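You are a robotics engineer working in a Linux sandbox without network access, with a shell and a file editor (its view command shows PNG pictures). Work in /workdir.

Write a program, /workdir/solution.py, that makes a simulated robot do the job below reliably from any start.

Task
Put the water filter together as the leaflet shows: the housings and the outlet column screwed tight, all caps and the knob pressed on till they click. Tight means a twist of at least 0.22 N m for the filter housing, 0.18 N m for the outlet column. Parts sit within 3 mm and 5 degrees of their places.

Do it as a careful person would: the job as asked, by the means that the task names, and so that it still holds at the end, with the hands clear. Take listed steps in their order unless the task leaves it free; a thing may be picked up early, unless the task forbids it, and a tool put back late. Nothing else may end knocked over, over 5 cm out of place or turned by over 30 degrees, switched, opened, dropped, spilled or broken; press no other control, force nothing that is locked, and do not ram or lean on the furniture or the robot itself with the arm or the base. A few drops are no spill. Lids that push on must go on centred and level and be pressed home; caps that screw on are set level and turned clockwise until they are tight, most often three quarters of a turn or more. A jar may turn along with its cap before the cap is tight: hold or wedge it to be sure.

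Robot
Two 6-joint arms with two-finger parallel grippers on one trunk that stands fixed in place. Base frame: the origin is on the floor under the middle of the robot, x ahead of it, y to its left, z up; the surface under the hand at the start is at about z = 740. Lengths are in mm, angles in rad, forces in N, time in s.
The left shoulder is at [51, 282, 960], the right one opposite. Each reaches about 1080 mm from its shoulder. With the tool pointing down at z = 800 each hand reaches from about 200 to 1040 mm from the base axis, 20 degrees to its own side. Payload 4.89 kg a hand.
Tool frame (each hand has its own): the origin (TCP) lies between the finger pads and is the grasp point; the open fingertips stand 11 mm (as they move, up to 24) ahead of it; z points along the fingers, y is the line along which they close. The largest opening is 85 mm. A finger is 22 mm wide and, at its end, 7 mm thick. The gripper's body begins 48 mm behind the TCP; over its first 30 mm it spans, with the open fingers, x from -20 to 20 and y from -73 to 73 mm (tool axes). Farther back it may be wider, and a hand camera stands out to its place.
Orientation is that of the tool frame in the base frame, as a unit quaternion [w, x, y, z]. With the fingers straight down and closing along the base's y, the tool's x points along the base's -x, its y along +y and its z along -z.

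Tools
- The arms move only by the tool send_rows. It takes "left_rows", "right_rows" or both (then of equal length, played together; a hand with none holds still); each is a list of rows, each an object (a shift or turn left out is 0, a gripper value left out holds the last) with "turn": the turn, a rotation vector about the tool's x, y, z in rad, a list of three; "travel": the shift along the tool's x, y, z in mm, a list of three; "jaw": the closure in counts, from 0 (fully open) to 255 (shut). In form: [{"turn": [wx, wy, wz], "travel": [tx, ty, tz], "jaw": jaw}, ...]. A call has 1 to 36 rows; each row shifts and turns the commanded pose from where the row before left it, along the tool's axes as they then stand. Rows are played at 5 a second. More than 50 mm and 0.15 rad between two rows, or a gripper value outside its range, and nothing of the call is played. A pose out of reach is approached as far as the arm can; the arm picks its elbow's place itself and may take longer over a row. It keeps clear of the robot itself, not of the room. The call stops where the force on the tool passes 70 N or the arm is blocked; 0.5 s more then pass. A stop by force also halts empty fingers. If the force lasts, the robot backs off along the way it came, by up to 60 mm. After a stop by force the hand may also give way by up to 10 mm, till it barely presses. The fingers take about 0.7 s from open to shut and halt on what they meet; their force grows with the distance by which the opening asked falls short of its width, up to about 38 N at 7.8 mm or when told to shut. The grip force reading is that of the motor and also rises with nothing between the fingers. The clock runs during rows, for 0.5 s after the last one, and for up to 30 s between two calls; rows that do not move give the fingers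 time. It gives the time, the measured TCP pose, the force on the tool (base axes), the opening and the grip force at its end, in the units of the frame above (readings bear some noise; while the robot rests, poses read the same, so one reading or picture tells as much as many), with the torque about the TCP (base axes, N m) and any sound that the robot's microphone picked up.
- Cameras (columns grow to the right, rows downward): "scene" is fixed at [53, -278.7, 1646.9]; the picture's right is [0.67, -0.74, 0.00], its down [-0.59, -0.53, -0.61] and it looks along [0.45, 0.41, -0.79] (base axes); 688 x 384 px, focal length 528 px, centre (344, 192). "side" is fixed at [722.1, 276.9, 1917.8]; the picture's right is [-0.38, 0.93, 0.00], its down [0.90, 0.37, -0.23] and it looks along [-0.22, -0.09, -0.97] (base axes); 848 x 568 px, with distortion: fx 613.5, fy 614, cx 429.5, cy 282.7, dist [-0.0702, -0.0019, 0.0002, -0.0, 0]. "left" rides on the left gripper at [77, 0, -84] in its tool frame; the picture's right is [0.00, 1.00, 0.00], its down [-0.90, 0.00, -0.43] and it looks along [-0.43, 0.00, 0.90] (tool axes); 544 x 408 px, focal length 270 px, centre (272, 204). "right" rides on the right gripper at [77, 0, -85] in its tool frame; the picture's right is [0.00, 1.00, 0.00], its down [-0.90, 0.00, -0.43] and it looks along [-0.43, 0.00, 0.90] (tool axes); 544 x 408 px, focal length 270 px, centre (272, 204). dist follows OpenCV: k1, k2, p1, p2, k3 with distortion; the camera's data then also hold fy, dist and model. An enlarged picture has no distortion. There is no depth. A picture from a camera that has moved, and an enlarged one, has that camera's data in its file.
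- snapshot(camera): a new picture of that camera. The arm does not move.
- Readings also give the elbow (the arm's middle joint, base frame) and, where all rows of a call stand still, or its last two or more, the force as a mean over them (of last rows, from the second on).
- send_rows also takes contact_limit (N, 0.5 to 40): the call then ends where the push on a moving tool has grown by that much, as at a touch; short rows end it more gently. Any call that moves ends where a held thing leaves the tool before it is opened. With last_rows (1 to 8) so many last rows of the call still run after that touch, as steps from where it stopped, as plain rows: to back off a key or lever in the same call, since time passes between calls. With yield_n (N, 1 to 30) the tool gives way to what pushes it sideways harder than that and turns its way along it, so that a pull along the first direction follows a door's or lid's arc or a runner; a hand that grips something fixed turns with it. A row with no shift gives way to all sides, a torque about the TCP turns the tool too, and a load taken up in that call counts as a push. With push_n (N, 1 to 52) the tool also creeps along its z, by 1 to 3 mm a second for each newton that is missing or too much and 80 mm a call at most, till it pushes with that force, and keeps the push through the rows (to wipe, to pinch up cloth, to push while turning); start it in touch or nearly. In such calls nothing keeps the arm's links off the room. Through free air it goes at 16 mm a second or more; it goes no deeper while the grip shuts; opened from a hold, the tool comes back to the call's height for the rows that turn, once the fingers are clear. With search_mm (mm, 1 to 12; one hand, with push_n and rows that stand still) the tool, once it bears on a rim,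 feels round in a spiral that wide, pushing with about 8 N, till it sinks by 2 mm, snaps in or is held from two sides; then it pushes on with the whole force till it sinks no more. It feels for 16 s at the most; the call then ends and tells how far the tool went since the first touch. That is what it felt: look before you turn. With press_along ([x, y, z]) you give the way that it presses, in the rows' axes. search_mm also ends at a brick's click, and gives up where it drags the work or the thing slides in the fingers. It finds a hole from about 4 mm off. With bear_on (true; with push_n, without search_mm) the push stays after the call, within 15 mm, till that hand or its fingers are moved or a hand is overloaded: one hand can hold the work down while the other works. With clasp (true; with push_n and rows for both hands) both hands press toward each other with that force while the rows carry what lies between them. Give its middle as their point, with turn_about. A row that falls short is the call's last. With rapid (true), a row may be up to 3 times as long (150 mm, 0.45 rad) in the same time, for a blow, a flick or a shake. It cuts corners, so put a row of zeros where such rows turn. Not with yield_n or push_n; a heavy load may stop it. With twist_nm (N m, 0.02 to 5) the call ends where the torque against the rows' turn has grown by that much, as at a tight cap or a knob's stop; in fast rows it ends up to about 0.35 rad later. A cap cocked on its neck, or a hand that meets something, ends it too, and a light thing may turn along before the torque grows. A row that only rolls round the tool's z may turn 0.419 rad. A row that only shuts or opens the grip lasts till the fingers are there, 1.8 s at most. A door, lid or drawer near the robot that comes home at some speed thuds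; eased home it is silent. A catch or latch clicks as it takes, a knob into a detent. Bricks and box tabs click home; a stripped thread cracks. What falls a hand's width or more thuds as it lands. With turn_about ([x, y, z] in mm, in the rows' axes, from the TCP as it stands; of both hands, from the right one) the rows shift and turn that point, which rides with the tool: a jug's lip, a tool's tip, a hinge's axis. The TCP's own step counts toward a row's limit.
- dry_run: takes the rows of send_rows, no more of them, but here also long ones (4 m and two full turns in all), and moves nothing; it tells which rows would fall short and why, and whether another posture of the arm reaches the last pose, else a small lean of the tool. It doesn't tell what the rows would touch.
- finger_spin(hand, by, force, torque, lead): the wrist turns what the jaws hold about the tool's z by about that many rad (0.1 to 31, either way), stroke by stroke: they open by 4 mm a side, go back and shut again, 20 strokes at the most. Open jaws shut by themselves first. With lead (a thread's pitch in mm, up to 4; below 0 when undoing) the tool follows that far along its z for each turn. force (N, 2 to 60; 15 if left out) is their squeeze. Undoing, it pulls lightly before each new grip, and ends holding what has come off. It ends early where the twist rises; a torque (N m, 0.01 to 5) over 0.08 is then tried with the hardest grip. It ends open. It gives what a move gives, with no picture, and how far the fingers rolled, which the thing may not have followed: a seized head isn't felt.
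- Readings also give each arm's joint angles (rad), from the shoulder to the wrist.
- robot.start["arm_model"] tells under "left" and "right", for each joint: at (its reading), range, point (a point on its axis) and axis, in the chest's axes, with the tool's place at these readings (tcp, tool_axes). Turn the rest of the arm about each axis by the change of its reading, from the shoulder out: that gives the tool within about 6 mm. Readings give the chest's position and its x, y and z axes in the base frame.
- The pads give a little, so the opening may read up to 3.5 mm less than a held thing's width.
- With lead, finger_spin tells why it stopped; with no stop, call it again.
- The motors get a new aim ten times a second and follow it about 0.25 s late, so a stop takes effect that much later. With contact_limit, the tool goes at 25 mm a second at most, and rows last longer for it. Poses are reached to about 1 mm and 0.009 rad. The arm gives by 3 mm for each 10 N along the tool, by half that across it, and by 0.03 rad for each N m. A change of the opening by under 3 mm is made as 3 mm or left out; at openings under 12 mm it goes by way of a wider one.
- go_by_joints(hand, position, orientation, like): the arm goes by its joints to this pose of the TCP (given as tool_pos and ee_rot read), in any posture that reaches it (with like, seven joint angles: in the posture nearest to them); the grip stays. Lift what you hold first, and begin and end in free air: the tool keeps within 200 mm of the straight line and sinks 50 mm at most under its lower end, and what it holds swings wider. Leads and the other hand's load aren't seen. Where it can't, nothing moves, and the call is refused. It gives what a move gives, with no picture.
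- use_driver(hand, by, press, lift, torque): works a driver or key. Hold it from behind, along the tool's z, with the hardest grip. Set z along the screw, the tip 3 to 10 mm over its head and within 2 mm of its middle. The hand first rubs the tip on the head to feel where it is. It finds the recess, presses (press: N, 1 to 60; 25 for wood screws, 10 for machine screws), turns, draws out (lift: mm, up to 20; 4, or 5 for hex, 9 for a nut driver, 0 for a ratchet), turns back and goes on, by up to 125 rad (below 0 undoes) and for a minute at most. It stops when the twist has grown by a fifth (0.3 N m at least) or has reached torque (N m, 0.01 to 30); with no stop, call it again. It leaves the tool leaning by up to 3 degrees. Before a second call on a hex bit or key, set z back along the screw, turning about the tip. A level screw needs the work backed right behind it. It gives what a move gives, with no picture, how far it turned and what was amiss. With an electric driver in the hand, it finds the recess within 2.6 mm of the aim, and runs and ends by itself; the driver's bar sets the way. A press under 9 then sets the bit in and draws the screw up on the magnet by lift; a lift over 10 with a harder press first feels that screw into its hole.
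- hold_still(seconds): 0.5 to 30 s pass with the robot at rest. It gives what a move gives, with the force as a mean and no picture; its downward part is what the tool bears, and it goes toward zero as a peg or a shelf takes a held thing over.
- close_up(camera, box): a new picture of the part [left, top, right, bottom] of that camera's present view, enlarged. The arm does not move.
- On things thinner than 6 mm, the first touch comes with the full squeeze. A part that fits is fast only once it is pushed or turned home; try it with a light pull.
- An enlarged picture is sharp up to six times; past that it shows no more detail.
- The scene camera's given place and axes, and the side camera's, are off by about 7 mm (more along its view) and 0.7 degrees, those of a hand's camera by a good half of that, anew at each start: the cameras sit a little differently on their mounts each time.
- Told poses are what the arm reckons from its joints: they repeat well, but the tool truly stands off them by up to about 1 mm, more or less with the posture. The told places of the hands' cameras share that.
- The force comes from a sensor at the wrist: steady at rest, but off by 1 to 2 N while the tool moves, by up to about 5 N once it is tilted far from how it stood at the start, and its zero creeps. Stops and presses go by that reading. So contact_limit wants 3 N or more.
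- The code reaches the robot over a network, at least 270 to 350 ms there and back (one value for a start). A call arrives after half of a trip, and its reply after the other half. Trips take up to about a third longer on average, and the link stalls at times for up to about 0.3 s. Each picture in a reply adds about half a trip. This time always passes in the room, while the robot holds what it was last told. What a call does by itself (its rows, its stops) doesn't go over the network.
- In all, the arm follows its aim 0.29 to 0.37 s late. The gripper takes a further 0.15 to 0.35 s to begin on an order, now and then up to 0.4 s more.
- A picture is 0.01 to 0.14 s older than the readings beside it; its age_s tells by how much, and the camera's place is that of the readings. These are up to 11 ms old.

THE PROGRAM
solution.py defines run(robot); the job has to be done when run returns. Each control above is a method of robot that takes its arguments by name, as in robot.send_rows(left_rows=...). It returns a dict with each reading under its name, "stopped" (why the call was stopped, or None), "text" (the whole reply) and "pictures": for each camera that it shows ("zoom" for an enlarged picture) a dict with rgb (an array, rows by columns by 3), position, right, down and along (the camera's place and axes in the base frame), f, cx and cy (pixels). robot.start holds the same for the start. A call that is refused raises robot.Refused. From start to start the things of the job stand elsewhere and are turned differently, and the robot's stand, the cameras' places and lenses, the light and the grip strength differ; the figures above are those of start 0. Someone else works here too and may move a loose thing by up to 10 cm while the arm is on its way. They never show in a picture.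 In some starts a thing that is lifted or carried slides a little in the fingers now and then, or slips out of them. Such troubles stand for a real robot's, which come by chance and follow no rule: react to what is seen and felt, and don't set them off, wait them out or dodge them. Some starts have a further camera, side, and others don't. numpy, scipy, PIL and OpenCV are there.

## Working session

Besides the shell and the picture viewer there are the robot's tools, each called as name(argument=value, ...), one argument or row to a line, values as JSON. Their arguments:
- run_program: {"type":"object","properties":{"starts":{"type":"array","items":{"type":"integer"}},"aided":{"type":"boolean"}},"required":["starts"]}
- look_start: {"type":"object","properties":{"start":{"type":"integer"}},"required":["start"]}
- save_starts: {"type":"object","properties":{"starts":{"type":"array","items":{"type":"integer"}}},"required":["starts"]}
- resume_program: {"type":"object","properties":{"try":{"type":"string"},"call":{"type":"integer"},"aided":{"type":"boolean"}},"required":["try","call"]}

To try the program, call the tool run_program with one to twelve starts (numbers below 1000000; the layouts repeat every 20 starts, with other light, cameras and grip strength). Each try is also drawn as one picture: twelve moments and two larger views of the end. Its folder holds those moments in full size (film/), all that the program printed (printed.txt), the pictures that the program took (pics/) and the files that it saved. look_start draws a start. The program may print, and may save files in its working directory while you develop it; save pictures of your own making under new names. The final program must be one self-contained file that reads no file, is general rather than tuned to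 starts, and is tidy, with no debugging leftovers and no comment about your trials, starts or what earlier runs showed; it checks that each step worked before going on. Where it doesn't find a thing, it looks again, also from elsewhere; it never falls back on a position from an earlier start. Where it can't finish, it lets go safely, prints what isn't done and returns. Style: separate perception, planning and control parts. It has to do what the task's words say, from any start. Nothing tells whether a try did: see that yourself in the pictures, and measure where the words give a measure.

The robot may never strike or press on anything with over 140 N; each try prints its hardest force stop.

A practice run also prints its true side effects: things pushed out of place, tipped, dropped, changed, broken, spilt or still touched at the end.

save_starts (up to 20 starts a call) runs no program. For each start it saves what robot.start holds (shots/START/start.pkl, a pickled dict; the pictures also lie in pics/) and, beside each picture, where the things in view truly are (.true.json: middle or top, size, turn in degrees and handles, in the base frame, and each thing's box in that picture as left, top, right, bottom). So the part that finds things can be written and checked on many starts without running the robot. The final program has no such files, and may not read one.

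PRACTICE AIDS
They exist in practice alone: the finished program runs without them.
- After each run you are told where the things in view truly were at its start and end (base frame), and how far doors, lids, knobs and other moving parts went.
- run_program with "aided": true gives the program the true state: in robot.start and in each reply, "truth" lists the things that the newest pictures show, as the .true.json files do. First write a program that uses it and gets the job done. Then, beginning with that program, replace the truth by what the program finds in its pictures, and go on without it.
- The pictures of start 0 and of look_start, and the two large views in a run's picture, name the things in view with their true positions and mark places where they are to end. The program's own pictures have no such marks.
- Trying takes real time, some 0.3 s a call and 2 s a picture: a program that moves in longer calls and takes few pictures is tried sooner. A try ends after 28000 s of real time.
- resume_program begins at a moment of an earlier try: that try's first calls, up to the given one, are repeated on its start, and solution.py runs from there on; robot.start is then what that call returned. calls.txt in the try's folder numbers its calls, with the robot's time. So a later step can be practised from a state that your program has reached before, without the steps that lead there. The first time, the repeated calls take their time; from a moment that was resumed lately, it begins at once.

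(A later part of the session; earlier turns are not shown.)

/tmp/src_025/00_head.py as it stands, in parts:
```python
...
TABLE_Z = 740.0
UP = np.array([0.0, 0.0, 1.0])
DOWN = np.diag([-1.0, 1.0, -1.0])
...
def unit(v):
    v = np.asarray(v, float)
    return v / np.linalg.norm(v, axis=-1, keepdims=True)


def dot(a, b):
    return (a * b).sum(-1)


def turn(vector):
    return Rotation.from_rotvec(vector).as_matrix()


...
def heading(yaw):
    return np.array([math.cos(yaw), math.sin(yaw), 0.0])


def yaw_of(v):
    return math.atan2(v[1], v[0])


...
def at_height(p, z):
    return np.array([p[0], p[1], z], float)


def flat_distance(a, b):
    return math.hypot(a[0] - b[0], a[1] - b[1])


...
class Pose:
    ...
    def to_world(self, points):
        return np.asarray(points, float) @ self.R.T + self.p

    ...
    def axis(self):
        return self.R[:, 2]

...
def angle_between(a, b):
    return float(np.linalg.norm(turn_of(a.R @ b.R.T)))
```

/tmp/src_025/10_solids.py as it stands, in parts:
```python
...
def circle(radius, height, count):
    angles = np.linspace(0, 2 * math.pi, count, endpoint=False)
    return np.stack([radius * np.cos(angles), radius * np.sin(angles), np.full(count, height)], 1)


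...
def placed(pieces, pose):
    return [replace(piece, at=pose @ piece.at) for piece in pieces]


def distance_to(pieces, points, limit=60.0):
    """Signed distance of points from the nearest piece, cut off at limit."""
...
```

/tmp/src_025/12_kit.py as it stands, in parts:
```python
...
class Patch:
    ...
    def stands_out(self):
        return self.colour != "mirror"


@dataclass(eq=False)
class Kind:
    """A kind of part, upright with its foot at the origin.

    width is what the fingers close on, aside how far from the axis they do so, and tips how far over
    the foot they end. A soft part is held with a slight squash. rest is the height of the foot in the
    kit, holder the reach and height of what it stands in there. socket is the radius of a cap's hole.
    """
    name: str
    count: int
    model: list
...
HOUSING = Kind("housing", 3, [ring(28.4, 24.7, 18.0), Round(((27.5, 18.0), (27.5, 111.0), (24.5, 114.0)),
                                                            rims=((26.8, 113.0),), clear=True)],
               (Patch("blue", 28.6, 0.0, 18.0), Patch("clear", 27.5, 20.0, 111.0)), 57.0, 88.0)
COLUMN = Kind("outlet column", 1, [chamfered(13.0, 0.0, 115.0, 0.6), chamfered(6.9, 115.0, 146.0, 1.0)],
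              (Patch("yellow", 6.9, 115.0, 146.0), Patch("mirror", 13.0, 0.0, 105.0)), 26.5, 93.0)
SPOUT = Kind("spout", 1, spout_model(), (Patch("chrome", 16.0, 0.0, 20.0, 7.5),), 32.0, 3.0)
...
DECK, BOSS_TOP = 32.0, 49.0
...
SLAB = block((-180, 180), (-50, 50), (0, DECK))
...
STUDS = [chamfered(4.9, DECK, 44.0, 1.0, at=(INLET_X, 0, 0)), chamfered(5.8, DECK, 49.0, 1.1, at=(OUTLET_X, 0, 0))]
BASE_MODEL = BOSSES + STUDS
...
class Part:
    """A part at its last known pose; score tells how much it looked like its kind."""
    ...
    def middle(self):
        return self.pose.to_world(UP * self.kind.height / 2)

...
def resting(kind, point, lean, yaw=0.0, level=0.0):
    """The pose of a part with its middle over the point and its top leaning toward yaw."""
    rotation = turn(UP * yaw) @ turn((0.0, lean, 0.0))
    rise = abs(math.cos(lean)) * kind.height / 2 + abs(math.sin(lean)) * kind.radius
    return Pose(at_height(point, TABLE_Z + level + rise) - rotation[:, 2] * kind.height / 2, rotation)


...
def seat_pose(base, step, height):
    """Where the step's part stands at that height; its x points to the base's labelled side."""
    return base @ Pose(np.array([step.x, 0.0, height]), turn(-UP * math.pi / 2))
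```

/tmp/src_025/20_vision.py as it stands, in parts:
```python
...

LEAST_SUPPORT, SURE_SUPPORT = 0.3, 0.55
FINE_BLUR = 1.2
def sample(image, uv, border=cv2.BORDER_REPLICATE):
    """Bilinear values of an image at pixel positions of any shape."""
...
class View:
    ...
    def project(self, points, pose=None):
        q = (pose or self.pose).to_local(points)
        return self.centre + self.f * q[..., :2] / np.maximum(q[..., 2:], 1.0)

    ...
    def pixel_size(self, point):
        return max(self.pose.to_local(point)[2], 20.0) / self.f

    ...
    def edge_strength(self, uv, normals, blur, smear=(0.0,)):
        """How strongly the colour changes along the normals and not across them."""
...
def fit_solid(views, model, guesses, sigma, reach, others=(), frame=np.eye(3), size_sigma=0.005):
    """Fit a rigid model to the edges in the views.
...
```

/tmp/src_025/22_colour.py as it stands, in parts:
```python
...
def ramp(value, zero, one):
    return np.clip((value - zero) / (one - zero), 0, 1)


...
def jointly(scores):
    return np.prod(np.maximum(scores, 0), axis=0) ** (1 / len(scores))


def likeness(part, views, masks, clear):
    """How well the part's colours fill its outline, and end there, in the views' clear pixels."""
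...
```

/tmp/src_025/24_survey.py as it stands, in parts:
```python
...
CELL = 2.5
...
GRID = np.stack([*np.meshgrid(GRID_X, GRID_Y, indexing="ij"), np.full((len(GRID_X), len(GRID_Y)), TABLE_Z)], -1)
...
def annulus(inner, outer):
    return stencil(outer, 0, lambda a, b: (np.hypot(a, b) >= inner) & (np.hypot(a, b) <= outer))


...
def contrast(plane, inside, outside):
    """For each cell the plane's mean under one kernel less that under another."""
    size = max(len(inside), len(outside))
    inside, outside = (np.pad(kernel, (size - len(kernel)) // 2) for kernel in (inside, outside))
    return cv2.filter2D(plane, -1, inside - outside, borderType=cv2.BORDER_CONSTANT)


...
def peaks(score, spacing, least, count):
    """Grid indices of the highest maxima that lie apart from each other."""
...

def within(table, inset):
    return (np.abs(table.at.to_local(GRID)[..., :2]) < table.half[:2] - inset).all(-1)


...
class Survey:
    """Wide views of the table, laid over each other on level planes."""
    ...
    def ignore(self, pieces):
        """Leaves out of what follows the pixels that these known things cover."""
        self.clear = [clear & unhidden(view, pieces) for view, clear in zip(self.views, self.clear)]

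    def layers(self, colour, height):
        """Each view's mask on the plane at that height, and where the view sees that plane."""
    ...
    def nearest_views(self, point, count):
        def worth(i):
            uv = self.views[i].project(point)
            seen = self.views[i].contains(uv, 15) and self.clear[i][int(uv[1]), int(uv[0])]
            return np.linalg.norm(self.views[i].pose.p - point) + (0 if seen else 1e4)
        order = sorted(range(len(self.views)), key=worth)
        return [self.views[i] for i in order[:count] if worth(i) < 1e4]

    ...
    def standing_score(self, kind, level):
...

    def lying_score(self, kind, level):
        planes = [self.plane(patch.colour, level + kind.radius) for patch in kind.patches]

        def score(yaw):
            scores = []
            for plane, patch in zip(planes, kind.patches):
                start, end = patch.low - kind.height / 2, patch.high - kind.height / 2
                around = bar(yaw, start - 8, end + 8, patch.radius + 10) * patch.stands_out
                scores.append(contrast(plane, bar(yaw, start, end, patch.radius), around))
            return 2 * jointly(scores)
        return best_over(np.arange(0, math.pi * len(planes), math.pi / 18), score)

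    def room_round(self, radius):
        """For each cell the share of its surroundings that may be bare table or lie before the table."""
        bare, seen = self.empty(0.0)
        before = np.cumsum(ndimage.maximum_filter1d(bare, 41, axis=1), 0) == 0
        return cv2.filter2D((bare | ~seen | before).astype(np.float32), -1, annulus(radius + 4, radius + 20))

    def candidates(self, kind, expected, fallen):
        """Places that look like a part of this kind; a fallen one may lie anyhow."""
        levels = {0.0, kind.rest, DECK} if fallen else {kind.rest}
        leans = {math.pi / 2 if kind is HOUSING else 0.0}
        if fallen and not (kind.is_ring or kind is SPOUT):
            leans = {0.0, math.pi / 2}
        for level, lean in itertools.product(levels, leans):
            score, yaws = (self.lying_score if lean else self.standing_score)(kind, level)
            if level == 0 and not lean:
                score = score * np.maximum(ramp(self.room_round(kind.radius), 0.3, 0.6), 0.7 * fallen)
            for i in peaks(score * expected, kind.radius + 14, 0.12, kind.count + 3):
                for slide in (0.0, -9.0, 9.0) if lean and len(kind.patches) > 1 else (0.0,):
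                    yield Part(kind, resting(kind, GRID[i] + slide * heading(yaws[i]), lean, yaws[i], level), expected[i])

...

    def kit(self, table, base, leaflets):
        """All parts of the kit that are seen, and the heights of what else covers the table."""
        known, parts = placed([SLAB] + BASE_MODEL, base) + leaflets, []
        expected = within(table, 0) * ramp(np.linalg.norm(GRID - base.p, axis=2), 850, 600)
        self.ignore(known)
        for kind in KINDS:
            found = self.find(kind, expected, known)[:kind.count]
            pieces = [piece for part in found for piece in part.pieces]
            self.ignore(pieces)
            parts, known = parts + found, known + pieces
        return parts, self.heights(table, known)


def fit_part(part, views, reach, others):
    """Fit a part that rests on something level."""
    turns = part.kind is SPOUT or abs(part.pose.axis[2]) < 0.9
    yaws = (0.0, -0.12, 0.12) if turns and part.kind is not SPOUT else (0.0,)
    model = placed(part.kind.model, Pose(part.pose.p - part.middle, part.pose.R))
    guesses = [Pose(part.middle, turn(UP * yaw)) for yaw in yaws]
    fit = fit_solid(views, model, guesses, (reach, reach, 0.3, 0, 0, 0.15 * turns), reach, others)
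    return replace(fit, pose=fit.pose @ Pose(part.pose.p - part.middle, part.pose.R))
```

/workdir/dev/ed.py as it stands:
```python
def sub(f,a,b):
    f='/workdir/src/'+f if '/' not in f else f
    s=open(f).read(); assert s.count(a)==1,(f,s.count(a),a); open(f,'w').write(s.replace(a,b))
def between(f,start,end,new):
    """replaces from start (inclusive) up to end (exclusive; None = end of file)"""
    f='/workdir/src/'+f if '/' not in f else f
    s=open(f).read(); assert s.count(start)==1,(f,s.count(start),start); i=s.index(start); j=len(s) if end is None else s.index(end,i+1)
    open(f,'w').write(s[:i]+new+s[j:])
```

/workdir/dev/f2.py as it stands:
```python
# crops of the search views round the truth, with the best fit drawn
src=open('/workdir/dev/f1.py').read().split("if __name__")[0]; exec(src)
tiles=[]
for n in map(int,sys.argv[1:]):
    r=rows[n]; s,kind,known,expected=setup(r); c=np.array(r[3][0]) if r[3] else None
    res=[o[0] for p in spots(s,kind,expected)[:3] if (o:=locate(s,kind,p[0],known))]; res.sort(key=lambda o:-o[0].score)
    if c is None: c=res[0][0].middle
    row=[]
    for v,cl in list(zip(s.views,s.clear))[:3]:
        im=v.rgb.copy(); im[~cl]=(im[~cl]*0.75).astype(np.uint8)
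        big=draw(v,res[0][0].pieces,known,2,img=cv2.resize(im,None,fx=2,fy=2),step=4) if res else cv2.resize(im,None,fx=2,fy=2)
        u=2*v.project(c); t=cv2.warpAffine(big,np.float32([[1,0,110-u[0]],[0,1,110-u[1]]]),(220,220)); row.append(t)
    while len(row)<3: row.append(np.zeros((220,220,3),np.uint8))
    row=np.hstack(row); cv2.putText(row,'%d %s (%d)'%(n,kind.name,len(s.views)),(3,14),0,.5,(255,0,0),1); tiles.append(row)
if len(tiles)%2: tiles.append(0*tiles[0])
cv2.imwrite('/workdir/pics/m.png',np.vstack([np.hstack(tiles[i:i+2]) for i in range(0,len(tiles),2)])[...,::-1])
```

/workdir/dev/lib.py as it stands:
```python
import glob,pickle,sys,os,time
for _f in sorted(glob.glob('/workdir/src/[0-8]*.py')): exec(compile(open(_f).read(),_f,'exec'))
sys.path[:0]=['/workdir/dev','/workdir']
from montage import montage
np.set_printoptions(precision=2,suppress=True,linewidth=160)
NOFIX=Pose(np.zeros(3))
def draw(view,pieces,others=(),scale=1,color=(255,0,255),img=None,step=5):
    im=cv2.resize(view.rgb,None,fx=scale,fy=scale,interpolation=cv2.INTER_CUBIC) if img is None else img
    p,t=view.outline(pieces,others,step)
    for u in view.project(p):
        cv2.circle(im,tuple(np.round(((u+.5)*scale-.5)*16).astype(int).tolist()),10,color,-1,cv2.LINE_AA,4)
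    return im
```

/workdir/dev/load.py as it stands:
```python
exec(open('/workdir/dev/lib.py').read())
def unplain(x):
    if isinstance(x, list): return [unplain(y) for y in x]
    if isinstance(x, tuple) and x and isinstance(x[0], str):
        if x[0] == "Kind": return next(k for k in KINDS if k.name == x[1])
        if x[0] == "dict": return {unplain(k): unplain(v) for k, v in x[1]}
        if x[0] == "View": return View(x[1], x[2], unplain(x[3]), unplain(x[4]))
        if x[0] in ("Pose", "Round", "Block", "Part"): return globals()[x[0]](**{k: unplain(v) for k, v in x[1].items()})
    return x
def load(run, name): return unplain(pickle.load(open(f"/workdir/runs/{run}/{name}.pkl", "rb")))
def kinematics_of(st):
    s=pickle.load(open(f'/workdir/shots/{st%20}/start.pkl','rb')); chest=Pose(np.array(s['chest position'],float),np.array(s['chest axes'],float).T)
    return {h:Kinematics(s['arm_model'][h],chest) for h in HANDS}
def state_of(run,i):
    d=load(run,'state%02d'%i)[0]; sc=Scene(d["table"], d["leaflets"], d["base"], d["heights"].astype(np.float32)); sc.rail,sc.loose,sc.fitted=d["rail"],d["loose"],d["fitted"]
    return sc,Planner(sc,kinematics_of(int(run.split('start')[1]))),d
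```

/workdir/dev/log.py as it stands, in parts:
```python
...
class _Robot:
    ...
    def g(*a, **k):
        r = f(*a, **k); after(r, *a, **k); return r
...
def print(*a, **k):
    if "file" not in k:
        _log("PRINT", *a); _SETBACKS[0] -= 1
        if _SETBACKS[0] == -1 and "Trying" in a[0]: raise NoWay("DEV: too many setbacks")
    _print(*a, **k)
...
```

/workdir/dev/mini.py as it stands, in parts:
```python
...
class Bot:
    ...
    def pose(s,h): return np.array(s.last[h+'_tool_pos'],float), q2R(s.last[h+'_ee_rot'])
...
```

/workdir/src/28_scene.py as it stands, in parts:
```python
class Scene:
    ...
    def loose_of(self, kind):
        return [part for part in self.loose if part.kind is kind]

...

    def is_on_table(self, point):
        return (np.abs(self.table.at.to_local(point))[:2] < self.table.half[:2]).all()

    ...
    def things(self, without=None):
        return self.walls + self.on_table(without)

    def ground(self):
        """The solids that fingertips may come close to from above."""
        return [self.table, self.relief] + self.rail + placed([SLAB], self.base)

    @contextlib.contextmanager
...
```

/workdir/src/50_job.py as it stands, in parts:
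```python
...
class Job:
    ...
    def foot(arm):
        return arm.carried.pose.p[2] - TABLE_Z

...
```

View /workdir/pics/m.png

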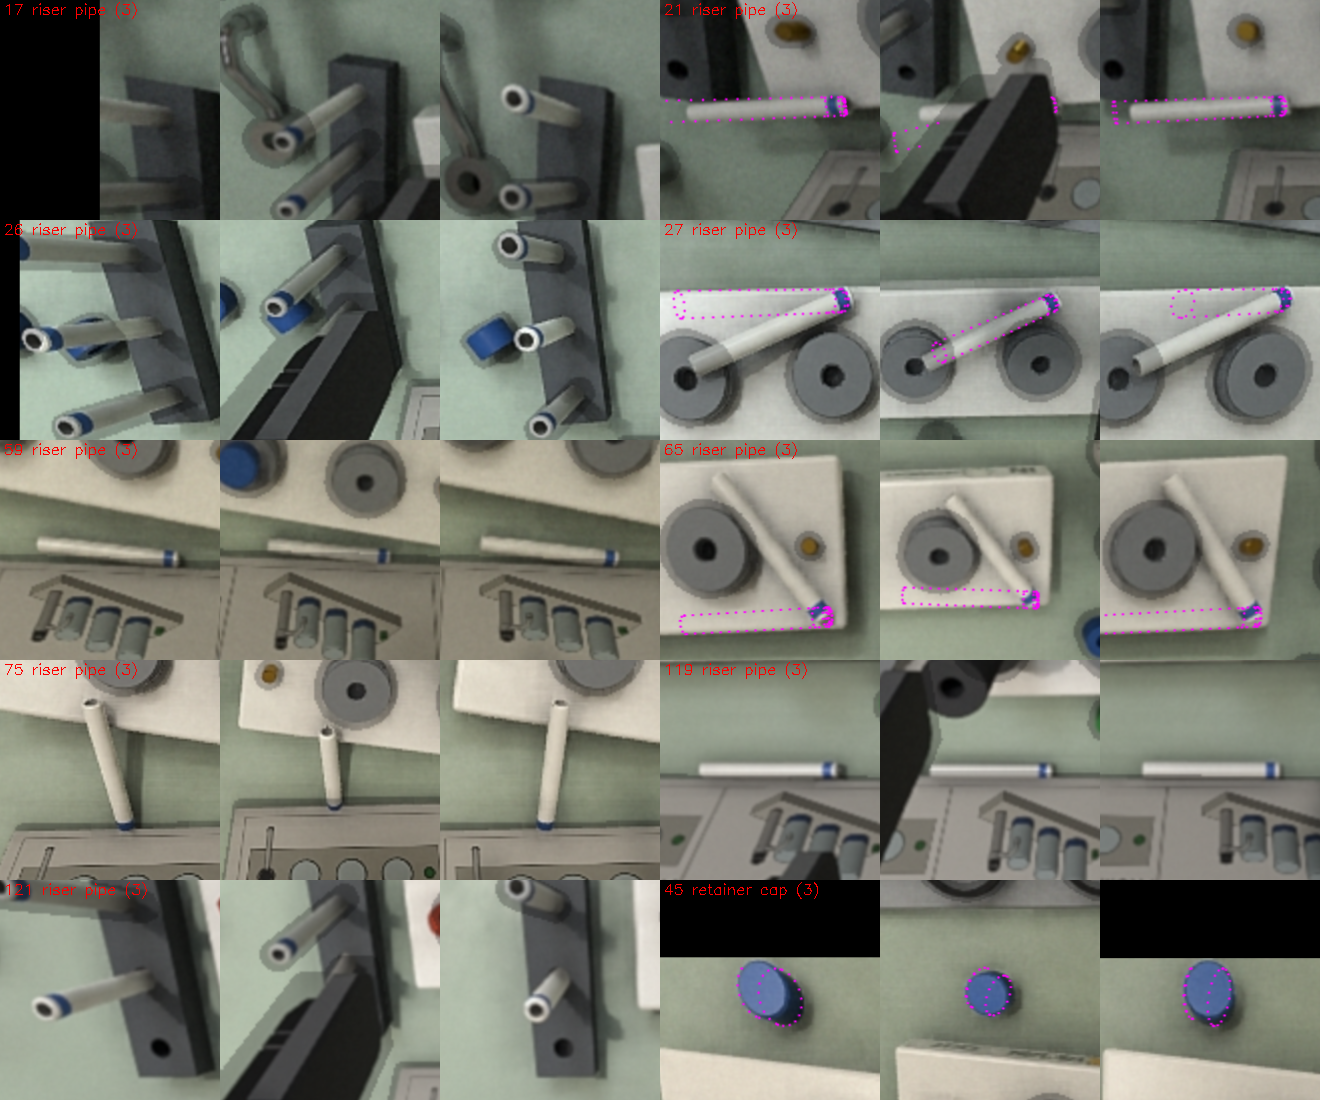

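```bash
cd /workdir && cat > dev/stray.py <<'EOF'
def cylinder_outlines(view, feet, axes, radius, length):
    """For many poses of a cylinder, points round its outline in the view and the outward directions there."""
    sight = unit(feet + axes * length / 2 - view.pose.p)
    side = unit(np.cross(axes, sight) + 1e-9)
    ahead = np.cross(sight, side)
    rim = np.cross(axes, side) * np.sign(dot(np.cross(axes, side), ahead))[:, None]
    stretches = np.linspace(0, length, 2 + int(length / 14))
    arcs = np.linspace(0, math.pi, 3 + int(radius / 5))[1:-1]
    angles = np.r_[0 * stretches, 0 * stretches + math.pi, arcs, -arcs][None, :, None]
    heights = np.r_[stretches, stretches, 0 * arcs + length, 0 * arcs][None, :, None]
    across = np.cos(angles) * side[:, None]
    points = feet[:, None] + heights * axes[:, None] + radius * (across + np.sin(angles) * rim[:, None])
    return points, across + np.sin(angles) * ahead[:, None]


def resemblance(kind, feet, rotations, view, masks, blur):
    """How well a view's colours and edges bear out each of many poses of a part."""
    axes, pixel, colours, edges = rotations[:, :, 2], view.pixel_size(feet.mean(0)), [], []
    for patch in kind.patches:
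        mask = cv2.GaussianBlur(masks[patch.colour], (0, 0), blur / pixel)
        radius, inset = (patch.radius + patch.bore) / 2 if patch.bore else patch.radius / 2, min(2.5, (patch.high - patch.low) / 2)
        local = np.concatenate([circle(radius, height, 4 + int(radius / 2)) for height in
                                np.linspace(patch.low + inset, patch.high - inset, 1 + int((patch.high - patch.low) / 14))])
        inside = sample(mask, view.project(feet[:, None] + local @ rotations.transpose(0, 2, 1)), cv2.BORDER_CONSTANT)
        points, outward = cylinder_outlines(view, feet + axes * patch.low, axes, patch.radius, patch.high - patch.low)
        uv = view.project(points)
        normals = unit(view.project(points + outward) - uv)
        around = sample(mask, uv + normals * (2 + blur) / pixel, cv2.BORDER_CONSTANT)
        strength = view.edge_strength(uv, normals, max(FINE_BLUR, round(0.7 * blur / pixel, 1)))
        colours.append(inside.mean(1) - 0.5 * patch.stands_out * around.mean(1))
        edges.append(strength / (strength + 8))
    return jointly(colours) * (0.15 + np.concatenate(edges, 1).mean(1))


def spots(s, kind, expected, count=5):
    patch = kind.patches[0]
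    size = math.hypot(patch.radius, (patch.high - patch.low) / 2) if not kind.is_ring else patch.radius
    heights = np.arange(4.0, BOSS_TOP + patch.high + 10, 7.0)
    def plane(h):
        values, seen = s.layers(patch.colour, h)
        return np.float32(values.sum(0) / (seen.sum(0) + 1.0))
    scores = np.stack([contrast(plane(h), annulus(0, size), annulus(size + 4, size + 14)) for h in heights])
    best = scores.max(0) * expected
    return [(GRID[i] + UP * heights[scores[:, i[0], i[1]].argmax()], best[i], expected[i]) for i in peaks(best, size + 20, 0.02, count)]


def matches(s, kind, spot, solids):
    rng, patch = np.random.default_rng(0), kind.patches[0]
    anchor = UP * (patch.low + patch.high) / 2
    core = np.concatenate([piece.at.to_world(UP * np.linspace(*piece.span, 3)[:, None]) for piece in kind.model])
    chosen = [s.views.index(view) for view in s.nearest_views(spot, 4)]
    masks = [{p.colour: np.float32(s.masks[i][p.colour] * s.clear[i]) for p in kind.patches} for i in chosen]
    if not chosen: return []
    rotations = Rotation.random(1536, random_state=0).as_matrix()
    places = np.tile(spot, (len(rotations), 1))
    for blur in (4.0, 4.0, 3.0, 2.0, 1.5, 1.0, 1.0):
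        count = 6144 // len(places)
        size = rng.uniform(0, 1, (len(places), count, 1)) * (np.arange(count) > 0)[:, None]
        tried = (places[:, None] + 2.0 * blur * size * rng.normal(size=(len(places), count, 3))).reshape(-1, 3)
        turns = 0.04 * blur * size * rng.normal(size=(len(places), count, 3))
        turned = turn(turns.reshape(-1, 3)) @ np.repeat(rotations, count, 0)
        feet = tried - turned @ anchor
        scores = sum(resemblance(kind, feet, turned, s.views[i], m, blur) for i, m in zip(chosen, masks)) / len(chosen)
        sunk = -distance_to(solids, feet[:, None] + core @ turned.transpose(0, 2, 1), 1.0).min(1)
        scores = (scores * ramp(sunk, 6, 0)).reshape(len(places), count)
        best = np.argsort(-scores.max(1))[:len(places) // 2]
        index = best * count + scores.argmax(1)[best]
        places, rotations, values = tried[index], turned[index], scores.max(1)[best]
    parts = []
    for place, rotation, value in zip(places, rotations, values):
        if len(parts) < 3 and all(angle_between(Pose(place, rotation), other.pose) > 0.3 if kind is SPOUT else abs(rotation[:, 2] @ other.pose.axis) < 0.97 for other in parts):
            parts.append(Part(kind, Pose(place - rotation @ anchor, rotation), value))
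    if kind.socket:
        parts.append(Part(kind, Pose(parts[0].middle - anchor), 0.0))
    return parts

def fit_free(part, views, others):
    centred = Pose(part.pose.p - part.middle, part.pose.R)
    fit = fit_solid(views, placed(part.kind.model, centred), [Pose(part.middle)], (3, 3, 3, 0.12, 0.12, 0.12), 2.5, others)
    return replace(fit, pose=fit.pose @ centred)

def locate(s, kind, spot, known, ground):
    out = []
    for part in matches(s, kind, spot, ground):
        fit = fit_free(part, s.nearest_views(part.middle, 4) or s.views[:1], known)
        looks = likeness(Part(kind, fit.pose), s.views, s.masks, s.clear)
        out.append((Part(kind, fit.pose, looks * math.sqrt(fit.support)), part.score, looks, fit.support))
    return sorted(out, key=lambda o: -o[0].score)
EOF
cat > dev/f1.py <<'EOF'
exec(open('/workdir/dev/load.py').read()); exec(open('/workdir/dev/stray.py').read())
rows=pickle.load(open('/workdir/dev/searches.pkl','rb'))
def setup(r):
    global GROUND
    run,c,name,truth,old,at=r
    views,kind,known=load(run,'search%d'%c); sc=load(run,'scene'); table,heights,tone=sc[0],sc[3],sc[6]
    s=Survey(views,tone); nl=len(sc[1]); 
    keep=known[2:2+nl]+known[2+nl+5:]
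    if kind is COLUMN: keep+=known[2+nl+3:2+nl+5]
    s.ignore(keep); GROUND=[table]+placed([SLAB],sc[2])
    expected=within(table,-10)*ramp(np.linalg.norm(GRID-at_height(at,TABLE_Z),axis=2),400,340)*np.where(heights>45,.5,1)
    return s,kind,known,expected
if __name__=='__main__':
  for n,r in enumerate(rows):
    if r[3] is None or not any(a in r[2] for a in sys.argv[1:]): continue
    t0=time.time(); s,kind,known,expected=setup(r); sp=spots(s,kind,expected); c=np.array(r[3][0]); 
    res=[(o[0],k,p) for k,p in enumerate(sp[:3]) if (o:=locate(s,kind,p[0],known,GROUND))]
    res.sort(key=lambda o:-o[0][0].score*o[2][2])
    if not res: print(n,r[0][9:],kind.name[:7],'NONE'); continue
    (part,m,l,su),k,p=res[0]
    print(n,kind.name[:4],'z%d t%d'%(c[2]-740,r[3][1]),'spot%d %.2f'%(k,p[1]),'err',*(part.middle-c).round().astype(int),'lean %d'%math.degrees(part.pose.lean),'m%.2f l%.2f s%.2f => %.2f'%(m,l,su,part.score),[round(float(o[0][0].score),2) for o in res[1:]],'%.0fs'%(time.time()-t0))
EOF
sed -i 's/locate(s,kind,p\[0\],known))/locate(s,kind,p[0],known,GROUND))/' dev/f2.py
export OMP_NUM_THREADS=1; (python3 dev/f1.py seal washer carbon > /tmp/a.txt 2>&1 &  python3 dev/f1.py riser retainer > /tmp/b.txt 2>&1; wait); cat /tmp/a.txt /tmp/b.txt
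```

```text
1 0 seal NONE
7 carb z20 t90 spot0 0.27 err 1 0 0 lean 89 m0.49 l0.56 s0.80 => 0.50 [0.23] 4s
11 outl z18 t0 spot0 0.38 err -1 0 -11 lean 176 m0.77 l0.89 s1.00 => 0.89 [0.28, 0.26] 1s
20 seal z18 t17 spot1 0.17 err -1 0 -5 lean 164 m0.79 l0.68 s0.99 => 0.67 [0.27, 0.21] 2s
23 carb z20 t90 spot0 0.34 err 0 0 -2 lean 90 m0.55 l0.73 s0.64 => 0.59 [0.16, 0.04] 5s
28 carb z36 t0 spot0 0.17 err -70 171 89 lean 87 m0.26 l0.39 s0.44 => 0.26 [0.22, 0.2] 2s
30 outl z2 t0 spot0 0.56 err 1 1 -1 lean 166 m0.82 l0.79 s1.00 => 0.79 [0.28, 0.14] 2s
37 seal z23 t27 spot2 0.14 err 0 0 1 lean 153 m0.68 l0.60 s0.88 => 0.56 [] 1s
39 outl z47 t28 spot0 0.51 err 1 1 -1 lean 28 m0.92 l0.73 s0.99 => 0.72 [0.0] 1s
40 carb z68 t0 spot0 0.29 err 0 0 0 lean 0 m0.65 l0.70 s0.87 => 0.65 [0.19, 0.09] 3s
44 seal z46 t25 spot0 0.19 err 1 1 -1 lean 157 m0.75 l0.54 s0.94 => 0.52 [0.05, 0.01] 2s
55 outl z2 t180 spot0 0.43 err 1 -1 1 lean 161 m0.73 l0.63 s0.81 => 0.57 [0.3, 0.29] 2s
61 seal z15 t17 spot1 0.13 err 0 -3 -6 lean 14 m0.72 l0.62 s0.84 => 0.56 [0.47, 0.15] 2s
67 carb z19 t90 spot2 0.10 err 12 -56 63 lean 52 m0.27 l0.66 s0.53 => 0.48 [0.0] 1s
68 outl z18 t0 spot0 0.37 err 0 0 -10 lean 174 m0.85 l0.88 s1.00 => 0.88 [0.29, 0.25] 1s
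71 seal z18 t15 spot1 0.15 err 0 0 -8 lean 7 m0.86 l0.77 s1.00 => 0.77 [0.0] 1s
78 carb z27 t77 spot0 0.35 err 0 1 -1 lean 101 m0.38 l0.79 s0.78 => 0.70 [0.3] 2s
83 outl z34 t180 spot0 0.57 err 0 1 -1 lean 7 m0.95 l0.83 s0.97 => 0.81 [] 1s
85 seal z47 t26 spot0 0.26 err -1 0 -1 lean 26 m0.95 l0.74 s0.83 => 0.67 [0.13] 2s
87 carb z19 t90 spot0 0.33 err 0 0 -2 lean 89 m0.69 l0.74 s0.83 => 0.67 [0.13] 2s
100 seal z14 t17 spot2 0.17 err -1 -1 -1 lean 16 m0.56 l0.49 s0.90 => 0.46 [0.31, 0.17] 2s
101 outl z10 t180 spot0 0.58 err -2 -1 1 lean 3 m0.71 l0.85 s0.99 => 0.85 [0.16, 0.06] 2s
103 carb z20 t90 spot0 0.31 err 0 -1 -1 lean 91 m0.44 l0.64 s0.67 => 0.52 [0.26, 0.13] 3s
114 carb z85 t0 spot0 0.30 err -1 1 0 lean 0 m0.80 l0.73 s0.89 => 0.69 [0.0] 2s
117 seal z24 t28 spot1 0.19 err -1 0 1 lean 153 m0.66 l0.59 s0.86 => 0.55 [0.11] 1s
118 outl z45 t59 spot0 0.47 err -1 1 1 lean 117 m0.91 l0.78 s0.73 => 0.66 [0.3, 0.4] 1s
3 reta z57 t0 spot0 0.60 err 0 0 0 lean 175 m0.73 l0.81 s0.88 => 0.75 [0.2] 2s
6 rise z115 t0 spot0 0.55 err -27 36 -62 lean 67 m0.23 l0.24 s0.27 => 0.13 [0.07, 0.06] 5s
17 1 riser p NONE
21 rise z38 t90 spot0 0.37 err -5 4 24 lean 121 m0.55 l0.59 s0.78 => 0.52 [0.43, 0.32] 3s
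26 rise z58 t0 spot1 0.35 err -51 -189 9 lean 48 m0.03 l0.06 s0.29 => 0.03 [0.02, 0.03] 2s
27 rise z48 t102 spot0 0.45 err 1 0 0 lean 101 m0.44 l0.38 s0.89 => 0.36 [] 2s
45 reta z8 t0 spot0 0.56 err 1 0 -1 lean 170 m0.67 l0.70 s0.97 => 0.69 [0.31, 0.05] 2s
48 rise z38 t90 spot0 0.48 err 1 0 1 lean 91 m0.44 l0.45 s0.85 => 0.41 [0.15, 0.09] 4s
49 rise z58 t0 spot1 0.31 err 56 -161 -28 lean 108 m0.09 l0.06 s0.24 => 0.03 [0.02] 2s
50 reta z8 t0 spot0 0.47 err 0 1 7 lean 146 m0.79 l0.80 s1.00 => 0.80 [0.69, 0.66] 1s
59 rise z6 t90 spot1 0.49 err -68 -13 60 lean 95 m0.18 l0.14 s0.14 => 0.05 [] 2s
63 reta z14 t90 spot0 0.33 err 8 3 -8 lean 162 m0.39 l0.39 s0.44 => 0.26 [0.18] 2s
65 rise z38 t90 spot0 0.43 err -1 0 2 lean 92 m0.39 l0.19 s0.77 => 0.17 [0.09, 0.04] 4s
75 rise z25 t114 spot2 0.24 err -111 -243 139 lean 96 m0.09 l0.11 s0.16 => 0.04 [0.02] 2s
86 reta z8 t0 spot0 0.61 err 0 0 1 lean 7 m0.80 l0.82 s0.97 => 0.81 [0.42] 1s
90 rise z6 t90 spot0 0.28 err -2 0 1 lean 91 m0.46 l0.67 s0.78 => 0.59 [0.11] 3s
92 reta z14 t88 spot0 0.42 err -1 0 -1 lean 156 m0.50 l0.56 s0.53 => 0.41 [0.34, 0.0] 2s
102 rise z38 t90 spot0 0.43 err -2 -4 0 lean 87 m0.41 l0.39 s0.73 => 0.33 [0.13, 0.09] 4s
119 rise z6 t90 spot2 0.40 err -1 1 0 lean 91 m0.45 l0.71 s0.83 => 0.65 [0.07, 0.03] 2s
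120 reta z57 t0 spot0 0.59 err -1 0 2 lean 6 m0.75 l0.78 s0.88 => 0.74 [0.17] 1s
121 rise z58 t8 spot2 0.38 err -85 233 122 lean 106 m0.27 l0.26 s0.23 => 0.13 [0.05, 0.04] 2s
```

```bash
cd /workdir && for f in runs/026_*/log.txt; do grep -B3 "way is barred" $f | grep -v "TRUE\|^--" | grep -B1 barred | grep -v "barred\|^--" | sed "s|^|${f:14:2} |; s/ t[0-9]* / /; s/real [0-9]*//" | cut -c1-150 | awk 'NR%3==1' | head -4; done | head -24
```

```text
11 c80 retainer cap -100.0 left STAGE [ 505. -178.  765.] 30/-46 38.0 -> [365. -81. 765.] -90/-46 cost 6.1 
11 c81 retainer cap -100.0 left STAGE [ 505. -178.  765.] -150/46 38.0 -> [491. -27. 765.] -180/45 cost 12.5 
11 c81 retainer cap -100.0 left STAGE [ 505. -178.  765.] 30/-46 38.0 -> [365. -81. 765.] -90/-46 cost 20.6 
12 c413 spout 146.0 left STAGE [ 418. -184.  764.] -20/-46 41.0 -> [ 353. -124.  765.] -29/-46 cost 4.7 
12 c427 spout 146.0 left STAGE [ 437. -184.  766.] 37/37 52.0 -> [ 360. -121.  766.] 119/37 cost 4.7 
9/ c480 retainer cap -100.0 right STAGE [ 794. -623.  799.] -84/20 49.0 -> [ 715. -134.  767.] -90/20 cost 2.3 
```

```bash
cd /workdir && cp -r src /tmp/src_026 && cat > src/25_stray.py <<'EOF'


# --------------------------------------------------------------------------------------
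# Perception: a part that has fallen or been moved
# --------------------------------------------------------------------------------------

def cylinder_outlines(view, feet, axes, radius, length):
    """For many poses of a cylinder, points round its outline in the view and the outward directions there."""
    sight = unit(feet + axes * length / 2 - view.pose.p)
    side = unit(np.cross(axes, sight) + 1e-9)
    ahead, rim = np.cross(sight, side), np.cross(axes, side)
    rim *= np.sign(dot(rim, ahead))[:, None]
    stretches = np.linspace(0, length, 2 + int(length / 14))
    arcs = np.linspace(0, math.pi, 3 + int(radius / 5))[1:-1]
    angles = np.r_[0 * stretches, 0 * stretches + math.pi, arcs, -arcs][:, None]
    heights = np.r_[stretches, stretches, 0 * arcs + length, 0 * arcs][:, None]
    across = np.cos(angles) * side[:, None]
    points = feet[:, None] + heights * axes[:, None] + radius * (across + np.sin(angles) * rim[:, None])
    return points, across + np.sin(angles) * ahead[:, None]


def resemblance(kind, feet, rotations, view, masks, blur):
    """How well a view's colours and edges, blurred by so many mm, bear out each of many poses of a part."""
    axes, pixel, colours, edges = rotations[:, :, 2], view.pixel_size(feet.mean(0)), [], []
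    for patch in kind.patches:
        mask = cv2.GaussianBlur(masks[patch.colour], (0, 0), blur / pixel)
        core = feet[:, None] + patch.core @ rotations.transpose(0, 2, 1)
        points, outward = cylinder_outlines(view, feet + axes * patch.low, axes, patch.radius, patch.high - patch.low)
        uv = view.project(points)
        normals = unit(view.project(points + outward) - uv)
        inside, around = (sample(mask, where, cv2.BORDER_CONSTANT).mean(1)
                          for where in (view.project(core), uv + normals * (2 + blur) / pixel))
        colours.append(inside - 0.5 * patch.stands_out * around)
        strength = view.edge_strength(uv, normals, max(FINE_BLUR, round(0.7 * blur / pixel, 1)))
        edges.append(strength / (strength + 8))
    return jointly(colours) * (0.15 + np.concatenate(edges, 1).mean(1))


class Search(Survey):
    """Views in which a part of one kind is looked for, however it has come to rest.

    A part's mark is the middle of its first patch.
    """

    def __init__(self, views, tone, kind, scene):
        super().__init__(views, tone)
        self.kind, self.known, self.floors = kind, scene.things(), scene.floors()
        self.mark = UP * (kind.patches[0].low + kind.patches[0].high) / 2
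        self.ignore(scene.lookalikes(kind))

    def spots(self, expected):
        """The points at which the views agree on a blob of the mark's colour and size."""
        patch = self.kind.patches[0]
        size = math.hypot(patch.radius, (patch.high - patch.low) / 2)
        heights = np.arange(4.0, BOSS_TOP + patch.high + 80 * bool(self.kind.socket), 7.0)
        planes = (self.layers(patch.colour, height) for height in heights)
        scores = np.stack([contrast(np.float32(values.sum(0) / (seen.sum(0) + 1)), annulus(0, size),
                                    annulus(size + 4, size + 14)) for values, seen in planes], -1)
        return [GRID[i] + UP * heights[scores[i].argmax()] for i in peaks(scores.max(-1) * expected, size + 20, 0.02, 8)]

    def rough_poses(self, spot, views):
        """Distinct poses with the mark near the spot: many are varied at random, and the worse half dropped in turn."""
        kind, random = self.kind, np.random.default_rng(0)
        masks = [{patch.colour: np.float32(self.masks[i][patch.colour] * self.clear[i]) for patch in kind.patches}
                 for i in map(self.views.index, views)]
        spine = np.concatenate([piece.at.to_world(np.outer(piece.span, UP)) for piece in kind.model])
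        rotations = Rotation.from_quat(random.normal(size=(1536, 4))).as_matrix()
        marks = np.tile(spot, (len(rotations), 1))
        for blur in (4.0, 4.0, 3.0, 2.0, 1.5, 1.0, 1.0):
            count = 6144 // len(marks)
            stride = blur * random.uniform(size=(6144, 1)) * (np.arange(6144) % count > 0)[:, None]
            marks = np.repeat(marks, count, 0) + 2.0 * stride * random.normal(size=(6144, 3))
            rotations = turn(0.04 * stride * random.normal(size=(6144, 3))) @ np.repeat(rotations, count, 0)
            feet = marks - rotations @ self.mark
            sunk = -distance_to(self.floors, feet[:, None] + spine @ rotations.transpose(0, 2, 1), 1.0).min(1)
            scores = sum(resemblance(kind, feet, rotations, *seen, blur) for seen in zip(views, masks)) * ramp(sunk, 6, 0)
            best = np.arange(0, 6144, count) + scores.reshape(-1, count).argmax(1)
            best = best[np.argsort(-scores[best])[:len(best) // 2]]
            marks, rotations = marks[best], rotations[best]
        poses, told_by = [], [0, 2] if kind is SPOUT else [2]
        for mark, rotation in zip(marks, rotations):
            if all((np.abs((rotation * pose.R).sum(0))[told_by] < 0.97).any() for pose in poses):
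                poses.append(Pose(mark - rotation @ self.mark, rotation))
        return poses[:3] + [Pose(marks[0] - self.mark)] * bool(kind.socket)

    def judged(self, pose, views):
        fit = fit_part(Part(self.kind, pose), views, 2.5, self.known, freely=True)
        looks = likeness(Part(self.kind, fit.pose), self.views, self.masks, self.clear)
        return Part(self.kind, fit.pose, math.sqrt(looks) * fit.support)

    def best_at(self, spot, poses=()):
        """The likeliest part with its mark near the spot, or at one of the given poses."""
        views = self.nearest_views(spot, 4)
        parts = [self.judged(pose, views) for pose in (self.rough_poses(spot, views) + list(poses) if views else ())]
        return max(parts, key=lambda part: part.score, default=Part(self.kind, Pose(spot - self.mark), 0.0))

    def guesses(self, expected):
        """The parts that the views may show, the likeliest first."""
        parts = [self.best_at(spot) for spot in self.spots(expected)]
        parts += [self.judged(part.pose, self.nearest_views(part.middle, 4) or self.views)
                  for part in self.find(self.kind, expected, self.known)[:2]]
        return apart([replace(part, score=part.score * value_at(expected, part.middle)) for part in parts])


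def at_rest(part):
    """The part with an end up that may be its top, and lying or standing level where it nearly does."""
    kind, pose = part.kind, part.pose
    if len(kind.patches) == 1 and kind is not SPOUT and pose.axis[2] < 0:
        pose = pose @ Pose(UP * kind.height, DOWN)
    lean, yaw = pose.lean, yaw_of(pose.axis)
    nearest = math.pi / 2 * round(2 * lean / math.pi)
    if abs(lean - nearest) > min(0.14, 3.0 / max(kind.height, 2 * kind.radius)) or kind is SPOUT and nearest:
        return replace(part, pose=pose)
    level = Part(kind, resting(kind, part.middle, nearest)).middle[2]
    level = min((0.0, kind.rest, DECK, BOSS_TOP, part.middle[2] - level + 2.5),
                key=lambda height: abs(part.middle[2] - level - height))
    return replace(part, pose=resting(kind, part.middle, nearest, yaw_of(pose.R[:, 0]) if kind is SPOUT else yaw, level))
EOF
cat > /tmp/e.py <<'EOF'
exec(open('/workdir/dev/ed.py').read())
between('25_stray.py','    level = Part(kind, resting(kind, part.middle, nearest)).middle[2]',None,'''    level = part.middle[2] - Part(kind, resting(kind, part.middle, nearest)).middle[2]
    level = next((floor for floor in (0.0, kind.rest, DECK, BOSS_TOP) if abs(level - floor) < 3.0), level)
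    return replace(part, pose=resting(kind, part.middle, nearest, yaw_of(pose.R[:, 0]) if kind is SPOUT else yaw, level))
''')
sub('12_kit.py','''        return self.colour != "mirror"
''','''        return self.colour != "mirror"

    @property
    def hue(self):
        return "blue" if self.colour in ("bluish", "clear") else self.colour

    @property
    def core(self):
        """Points well inside it."""
        radius, length = (self.radius + self.bore) / 2, self.high - self.low
        heights = np.linspace(self.low + 2.5, self.high - 2.5, 1 + int(length / 14))
        return np.concatenate([circle(radius, height, 4 + int(radius / 2)) for height in heights])
''')
between('24_survey.py','    def candidates(self, kind, expected, fallen):','    def kit(self','''    def candidates(self, kind, expected):
        """Places that look like a part of this kind as it comes in the kit: the housings lie, the others stand."""
        lying = kind is HOUSING
        score, yaws = self.lying_score(kind) if lying else self.standing_score(kind, kind.rest)
        if not lying and not kind.rest:
            score = score * ramp(self.room_round(kind.radius), 0.3, 0.6)
        for i in peaks(score * expected, kind.radius + 14, 0.12, kind.count + 3):
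            for slide in (0.0, -9.0, 9.0) if lying else (0.0,):
                pose = resting(kind, GRID[i] + slide * heading(yaws[i]), lying * math.pi / 2, yaws[i], kind.rest)
                yield Part(kind, pose, expected[i])

    def find(self, kind, expected, known):
        """The parts of this kind that the views show apart from the known solids, the likeliest first.

        expected tells for each cell how well such a part may be there.
        """
        found = []
        for part in self.candidates(kind, expected * (distance_to(known, GRID + UP * (DECK + 5), 5.0) > 3)):
            if views := self.nearest_views(part.middle, 3):
                fit = fit_part(part, views, 6.0, known)
                looks = likeness(Part(kind, fit.pose), self.views, self.masks, self.clear)
                found.append(Part(kind, fit.pose, part.score * looks * math.sqrt(fit.support)))
        return apart(found)

''')
sub('24_survey.py','''    def lying_score(self, kind, level):
        planes = [self.plane(patch.colour, level + kind.radius) for patch in kind.patches]''','''    def lying_score(self, kind):
        planes = [self.plane(patch.colour, kind.radius) for patch in kind.patches]''')
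sub('24_survey.py','np.arange(0, math.pi * len(planes), math.pi / 18)','np.arange(0, 2 * math.pi, math.pi / 18)')
between('24_survey.py','def fit_part(part',None,'''def apart(parts):
    """The parts by their scores, without those that stand in a likelier one's place."""
    chosen = []
    for part in sorted(parts, key=lambda part: -part.score):
        if all(flat_distance(part.middle, other.middle) > 1.6 * part.kind.radius for other in chosen):
            chosen.append(part)
    return chosen


def fit_part(part, views, reach, others, freely=False):
    """Fit a part that keeps its height and its lean or, freely, that may change these too."""
    turns = part.kind is SPOUT or abs(part.pose.axis[2]) < 0.9
    yaws = (0.0, -0.12, 0.12) if turns and part.kind is not SPOUT and not freely else (0.0,)
    sigma = (3, 3, 3, 0.12, 0.12, 0.12) if freely else (reach, reach, 0.3, 0, 0, 0.15 * turns)
    centred = Pose(part.pose.p - part.middle, part.pose.R)
    guesses = [Pose(part.middle, turn(UP * yaw)) for yaw in yaws]
    fit = fit_solid(views, placed(part.kind.model, centred), guesses, sigma, reach, others)
    return replace(fit, pose=fit.pose @ centred)
''')
sub('24_survey.py','''def within(table, inset):''','''def value_at(cells, point):
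    return ndimage.map_coordinates(cells, (point - GRID[0, 0])[:2, None] / CELL, order=0)[0]


def within(table, inset):''')
sub('28_scene.py','''    def ground(self):
        """The solids that fingertips may come close to from above."""
        return [self.table, self.relief] + self.rail + placed([SLAB], self.base)
''','''    def floors(self):
        return [self.table] + self.rail + placed([SLAB], self.base)

    def ground(self):
        """The solids that fingertips may come close to from above."""
        return self.floors() + [self.relief]

    def lookalikes(self, kind):
        """The known things that show in the colours of such a part; the leaflets' print begins over their foot."""
        hues = {patch.hue for patch in kind.patches}
        parts = self.loose + [replace(part, pose=self.base @ part.pose) for part in self.fitted]
        parts = [part for part in parts if kind is SPOUT or any(patch.hue in hues for patch in part.kind.patches)]
        fixed = BASE_MODEL if kind is SPOUT else STUDS if "yellow" in hues else []
        prints = [replace(sheet, at=sheet.at @ Pose(UP * 15)) for sheet in self.leaflets]
        return prints + placed(fixed, self.base) + [piece for part in parts for piece in part.pieces]
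''')
sub('28_scene.py','''    def is_on_table(self, point):''','''    def lies_seated(self, step):
        """The loose ring that has dropped to this step's seat by itself, or None."""
        seat = seat_pose(self.base, step, step.seat)
        return next((part for part in self.loose_of(step.kind) if step.fixing == "drop" and part.pose.lean < 0.07
                     and np.linalg.norm(part.pose.p - seat.p) < 2.5), None)

    def is_on_table(self, point):''')
EOF
python3 /tmp/e.py; grep -n "ground()" src/*.py; sed -i 's/^LEAST_SUPPORT, SURE_SUPPORT = 0.3, 0.55/LEAST_SUPPORT = 0.3/' src/20_vision.py; grep -n SURE_ src/*.py
cat > dev/f1.py <<'EOF'
exec(open('/workdir/dev/load.py').read())
rows=pickle.load(open('/workdir/dev/searches.pkl','rb'))
class Sc:
    def __init__(s,**k): s.__dict__.update(k)
def setup(r):
    run,c,name,truth,old,at=r
    views,kind,known=load(run,'search%d'%c); sc=load(run,'scene'); table,heights,tone=sc[0],sc[3],sc[6]; nl=len(sc[1])
    keep=[replace(q,at=q.at@Pose(UP*15)) for q in known[2:2+nl]]+known[2+nl+5:]
    if kind is COLUMN: keep+=known[2+nl+3:2+nl+5]
    s=Search(views,tone,kind,Sc(things=lambda:known,floors=lambda:[table]+placed([SLAB],sc[2]),lookalikes=lambda k:keep))
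    expected=within(table,-10)*ramp(np.linalg.norm(GRID-at_height(at,TABLE_Z),axis=2),400,340)*np.where(heights>45,.5,1)
    return s,kind,known,expected
if __name__=='__main__':
  for n,r in enumerate(rows):
    if r[3] is None or not any(a in r[2] for a in sys.argv[1:]): continue
    t0=time.time(); s,kind,known,expected=setup(r); g=s.guesses(expected); c=np.array(r[3][0])
    k=min(range(len(g)),key=lambda k:flat_distance(g[k].middle,c)); p=at_rest(g[k])
    if k or np.linalg.norm(p.middle-c)>4: print(n,kind.name[:4],'z%d t%d'%(c[2]-740,r[3][1]),'rank',k,'err',*(p.middle-c).round().astype(int),'lean %d'%math.degrees(p.pose.lean),[round(float(o.score),2) for o in g[:5]],'%.0fs'%(time.time()-t0))
EOF
export OMP_NUM_THREADS=1; (python3 dev/f1.py seal washer carbon housing > /tmp/a.txt 2>&1 &  python3 dev/f1.py riser retainer spout > /tmp/b.txt 2>&1; wait); cat /tmp/a.txt /tmp/b.txt
```

```text
src/32_plan.py:154:            things, ground, other_arm = self.scene.things(without), self.scene.ground(), self.other_arm[hand]
src/32_plan.py:242:        solids = self.scene.things(without) + self.scene.ground()[1:]
src/32_plan.py:264:            if distance_to(self.scene.things(part) + self.scene.ground()[1:], skin(there.pieces)).min() < 20:
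src/32_plan.py:318:        solids, body = self.scene.things(part) + self.scene.ground()[1:], skin(part.pieces) + UP * 2
11 outl z18 t0 rank 0 err -1 0 -8 lean 7 [0.95, 0.23, 0.1, 0.0] 2s
37 seal z23 t27 rank 1 err 0 0 1 lean 26 [0.68, 0.67, 0.16, 0.1, 0.08] 4s
61 seal z15 t17 rank 0 err 1 -1 -5 lean 56 [0.66, 0.63, 0.36, 0.33, 0.22] 5s
67 carb z19 t90 rank 0 err 12 -55 62 lean 52 [0.38, 0.28, 0.06, 0.0, 0.0] 4s
68 outl z18 t0 rank 0 err 0 0 -16 lean 0 [0.94, 0.23, 0.19] 2s
71 seal z18 t15 rank 0 err 0 0 -8 lean 8 [0.88, 0.76, 0.7, 0.23, 0.0] 3s
72 hous z29 t90 rank 1 err 0 0 -1 lean 89 [0.78, 0.67, 0.0, 0.0] 8s
0 spou z12 t90 rank 0 err 5 46 -3 lean 8 [0.3, 0.22, 0.17, 0.16, 0.15] 7s
6 rise z115 t0 rank 4 err -9 -1 17 lean 65 [0.13, 0.12, 0.09, 0.09, 0.08] 10s
18 spou z12 t90 rank 2 err -20 62 1 lean 41 [0.26, 0.16, 0.15, 0.14, 0.14] 7s
21 rise z38 t90 rank 0 err -5 4 24 lean 123 [0.61, 0.46, 0.28, 0.14, 0.1] 5s
29 spou z20 t0 rank 0 err -26 29 -10 lean 0 [0.63, 0.17, 0.16, 0.15, 0.14] 10s
33 spou z41 t14 rank 0 err -39 -8 -17 lean 10 [0.3, 0.17, 0.17, 0.16, 0.14] 8s
46 spou z12 t90 rank 0 err 22 34 1 lean 84 [0.19, 0.18, 0.18, 0.17, 0.15] 9s
48 rise z38 t90 rank 0 err 2 5 3 lean 93 [0.37, 0.21, 0.15, 0.1, 0.08] 10s
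50 reta z8 t0 rank 0 err -1 6 13 lean 22 [0.88, 0.73, 0.58, 0.27, 0.24] 4s
57 spou z20 t67 rank 3 err -12 81 7 lean 15 [0.26, 0.18, 0.15, 0.14, 0.13] 8s
62 spou z12 t90 rank 6 err 42 7 7 lean 93 [0.31, 0.24, 0.22, 0.21, 0.19] 9s
63 reta z14 t90 rank 0 err 8 5 -11 lean 42 [0.26, 0.07, 0.06, 0.06] 5s
76 spou z20 t0 rank 0 err -14 37 -10 lean 0 [0.69, 0.25, 0.17, 0.14, 0.13] 8s
77 spou z25 t5 rank 0 err -38 -8 -15 lean 0 [0.54, 0.22, 0.22, 0.19, 0.17] 10s
88 spou z13 t167 rank 2 err 39 19 14 lean 24 [0.3, 0.27, 0.25, 0.18, 0.16] 8s
102 rise z38 t90 rank 0 err -2 -4 0 lean 87 [0.47, 0.16, 0.16, 0.15, 0.06] 7s
113 spou z13 t167 rank 1 err 15 -40 -4 lean 7 [0.47, 0.38, 0.2, 0.19, 0.16] 9s
123 spou z19 t66 rank 1 err 36 41 16 lean 96 [0.18, 0.17, 0.17, 0.17, 0.16] 9s
```

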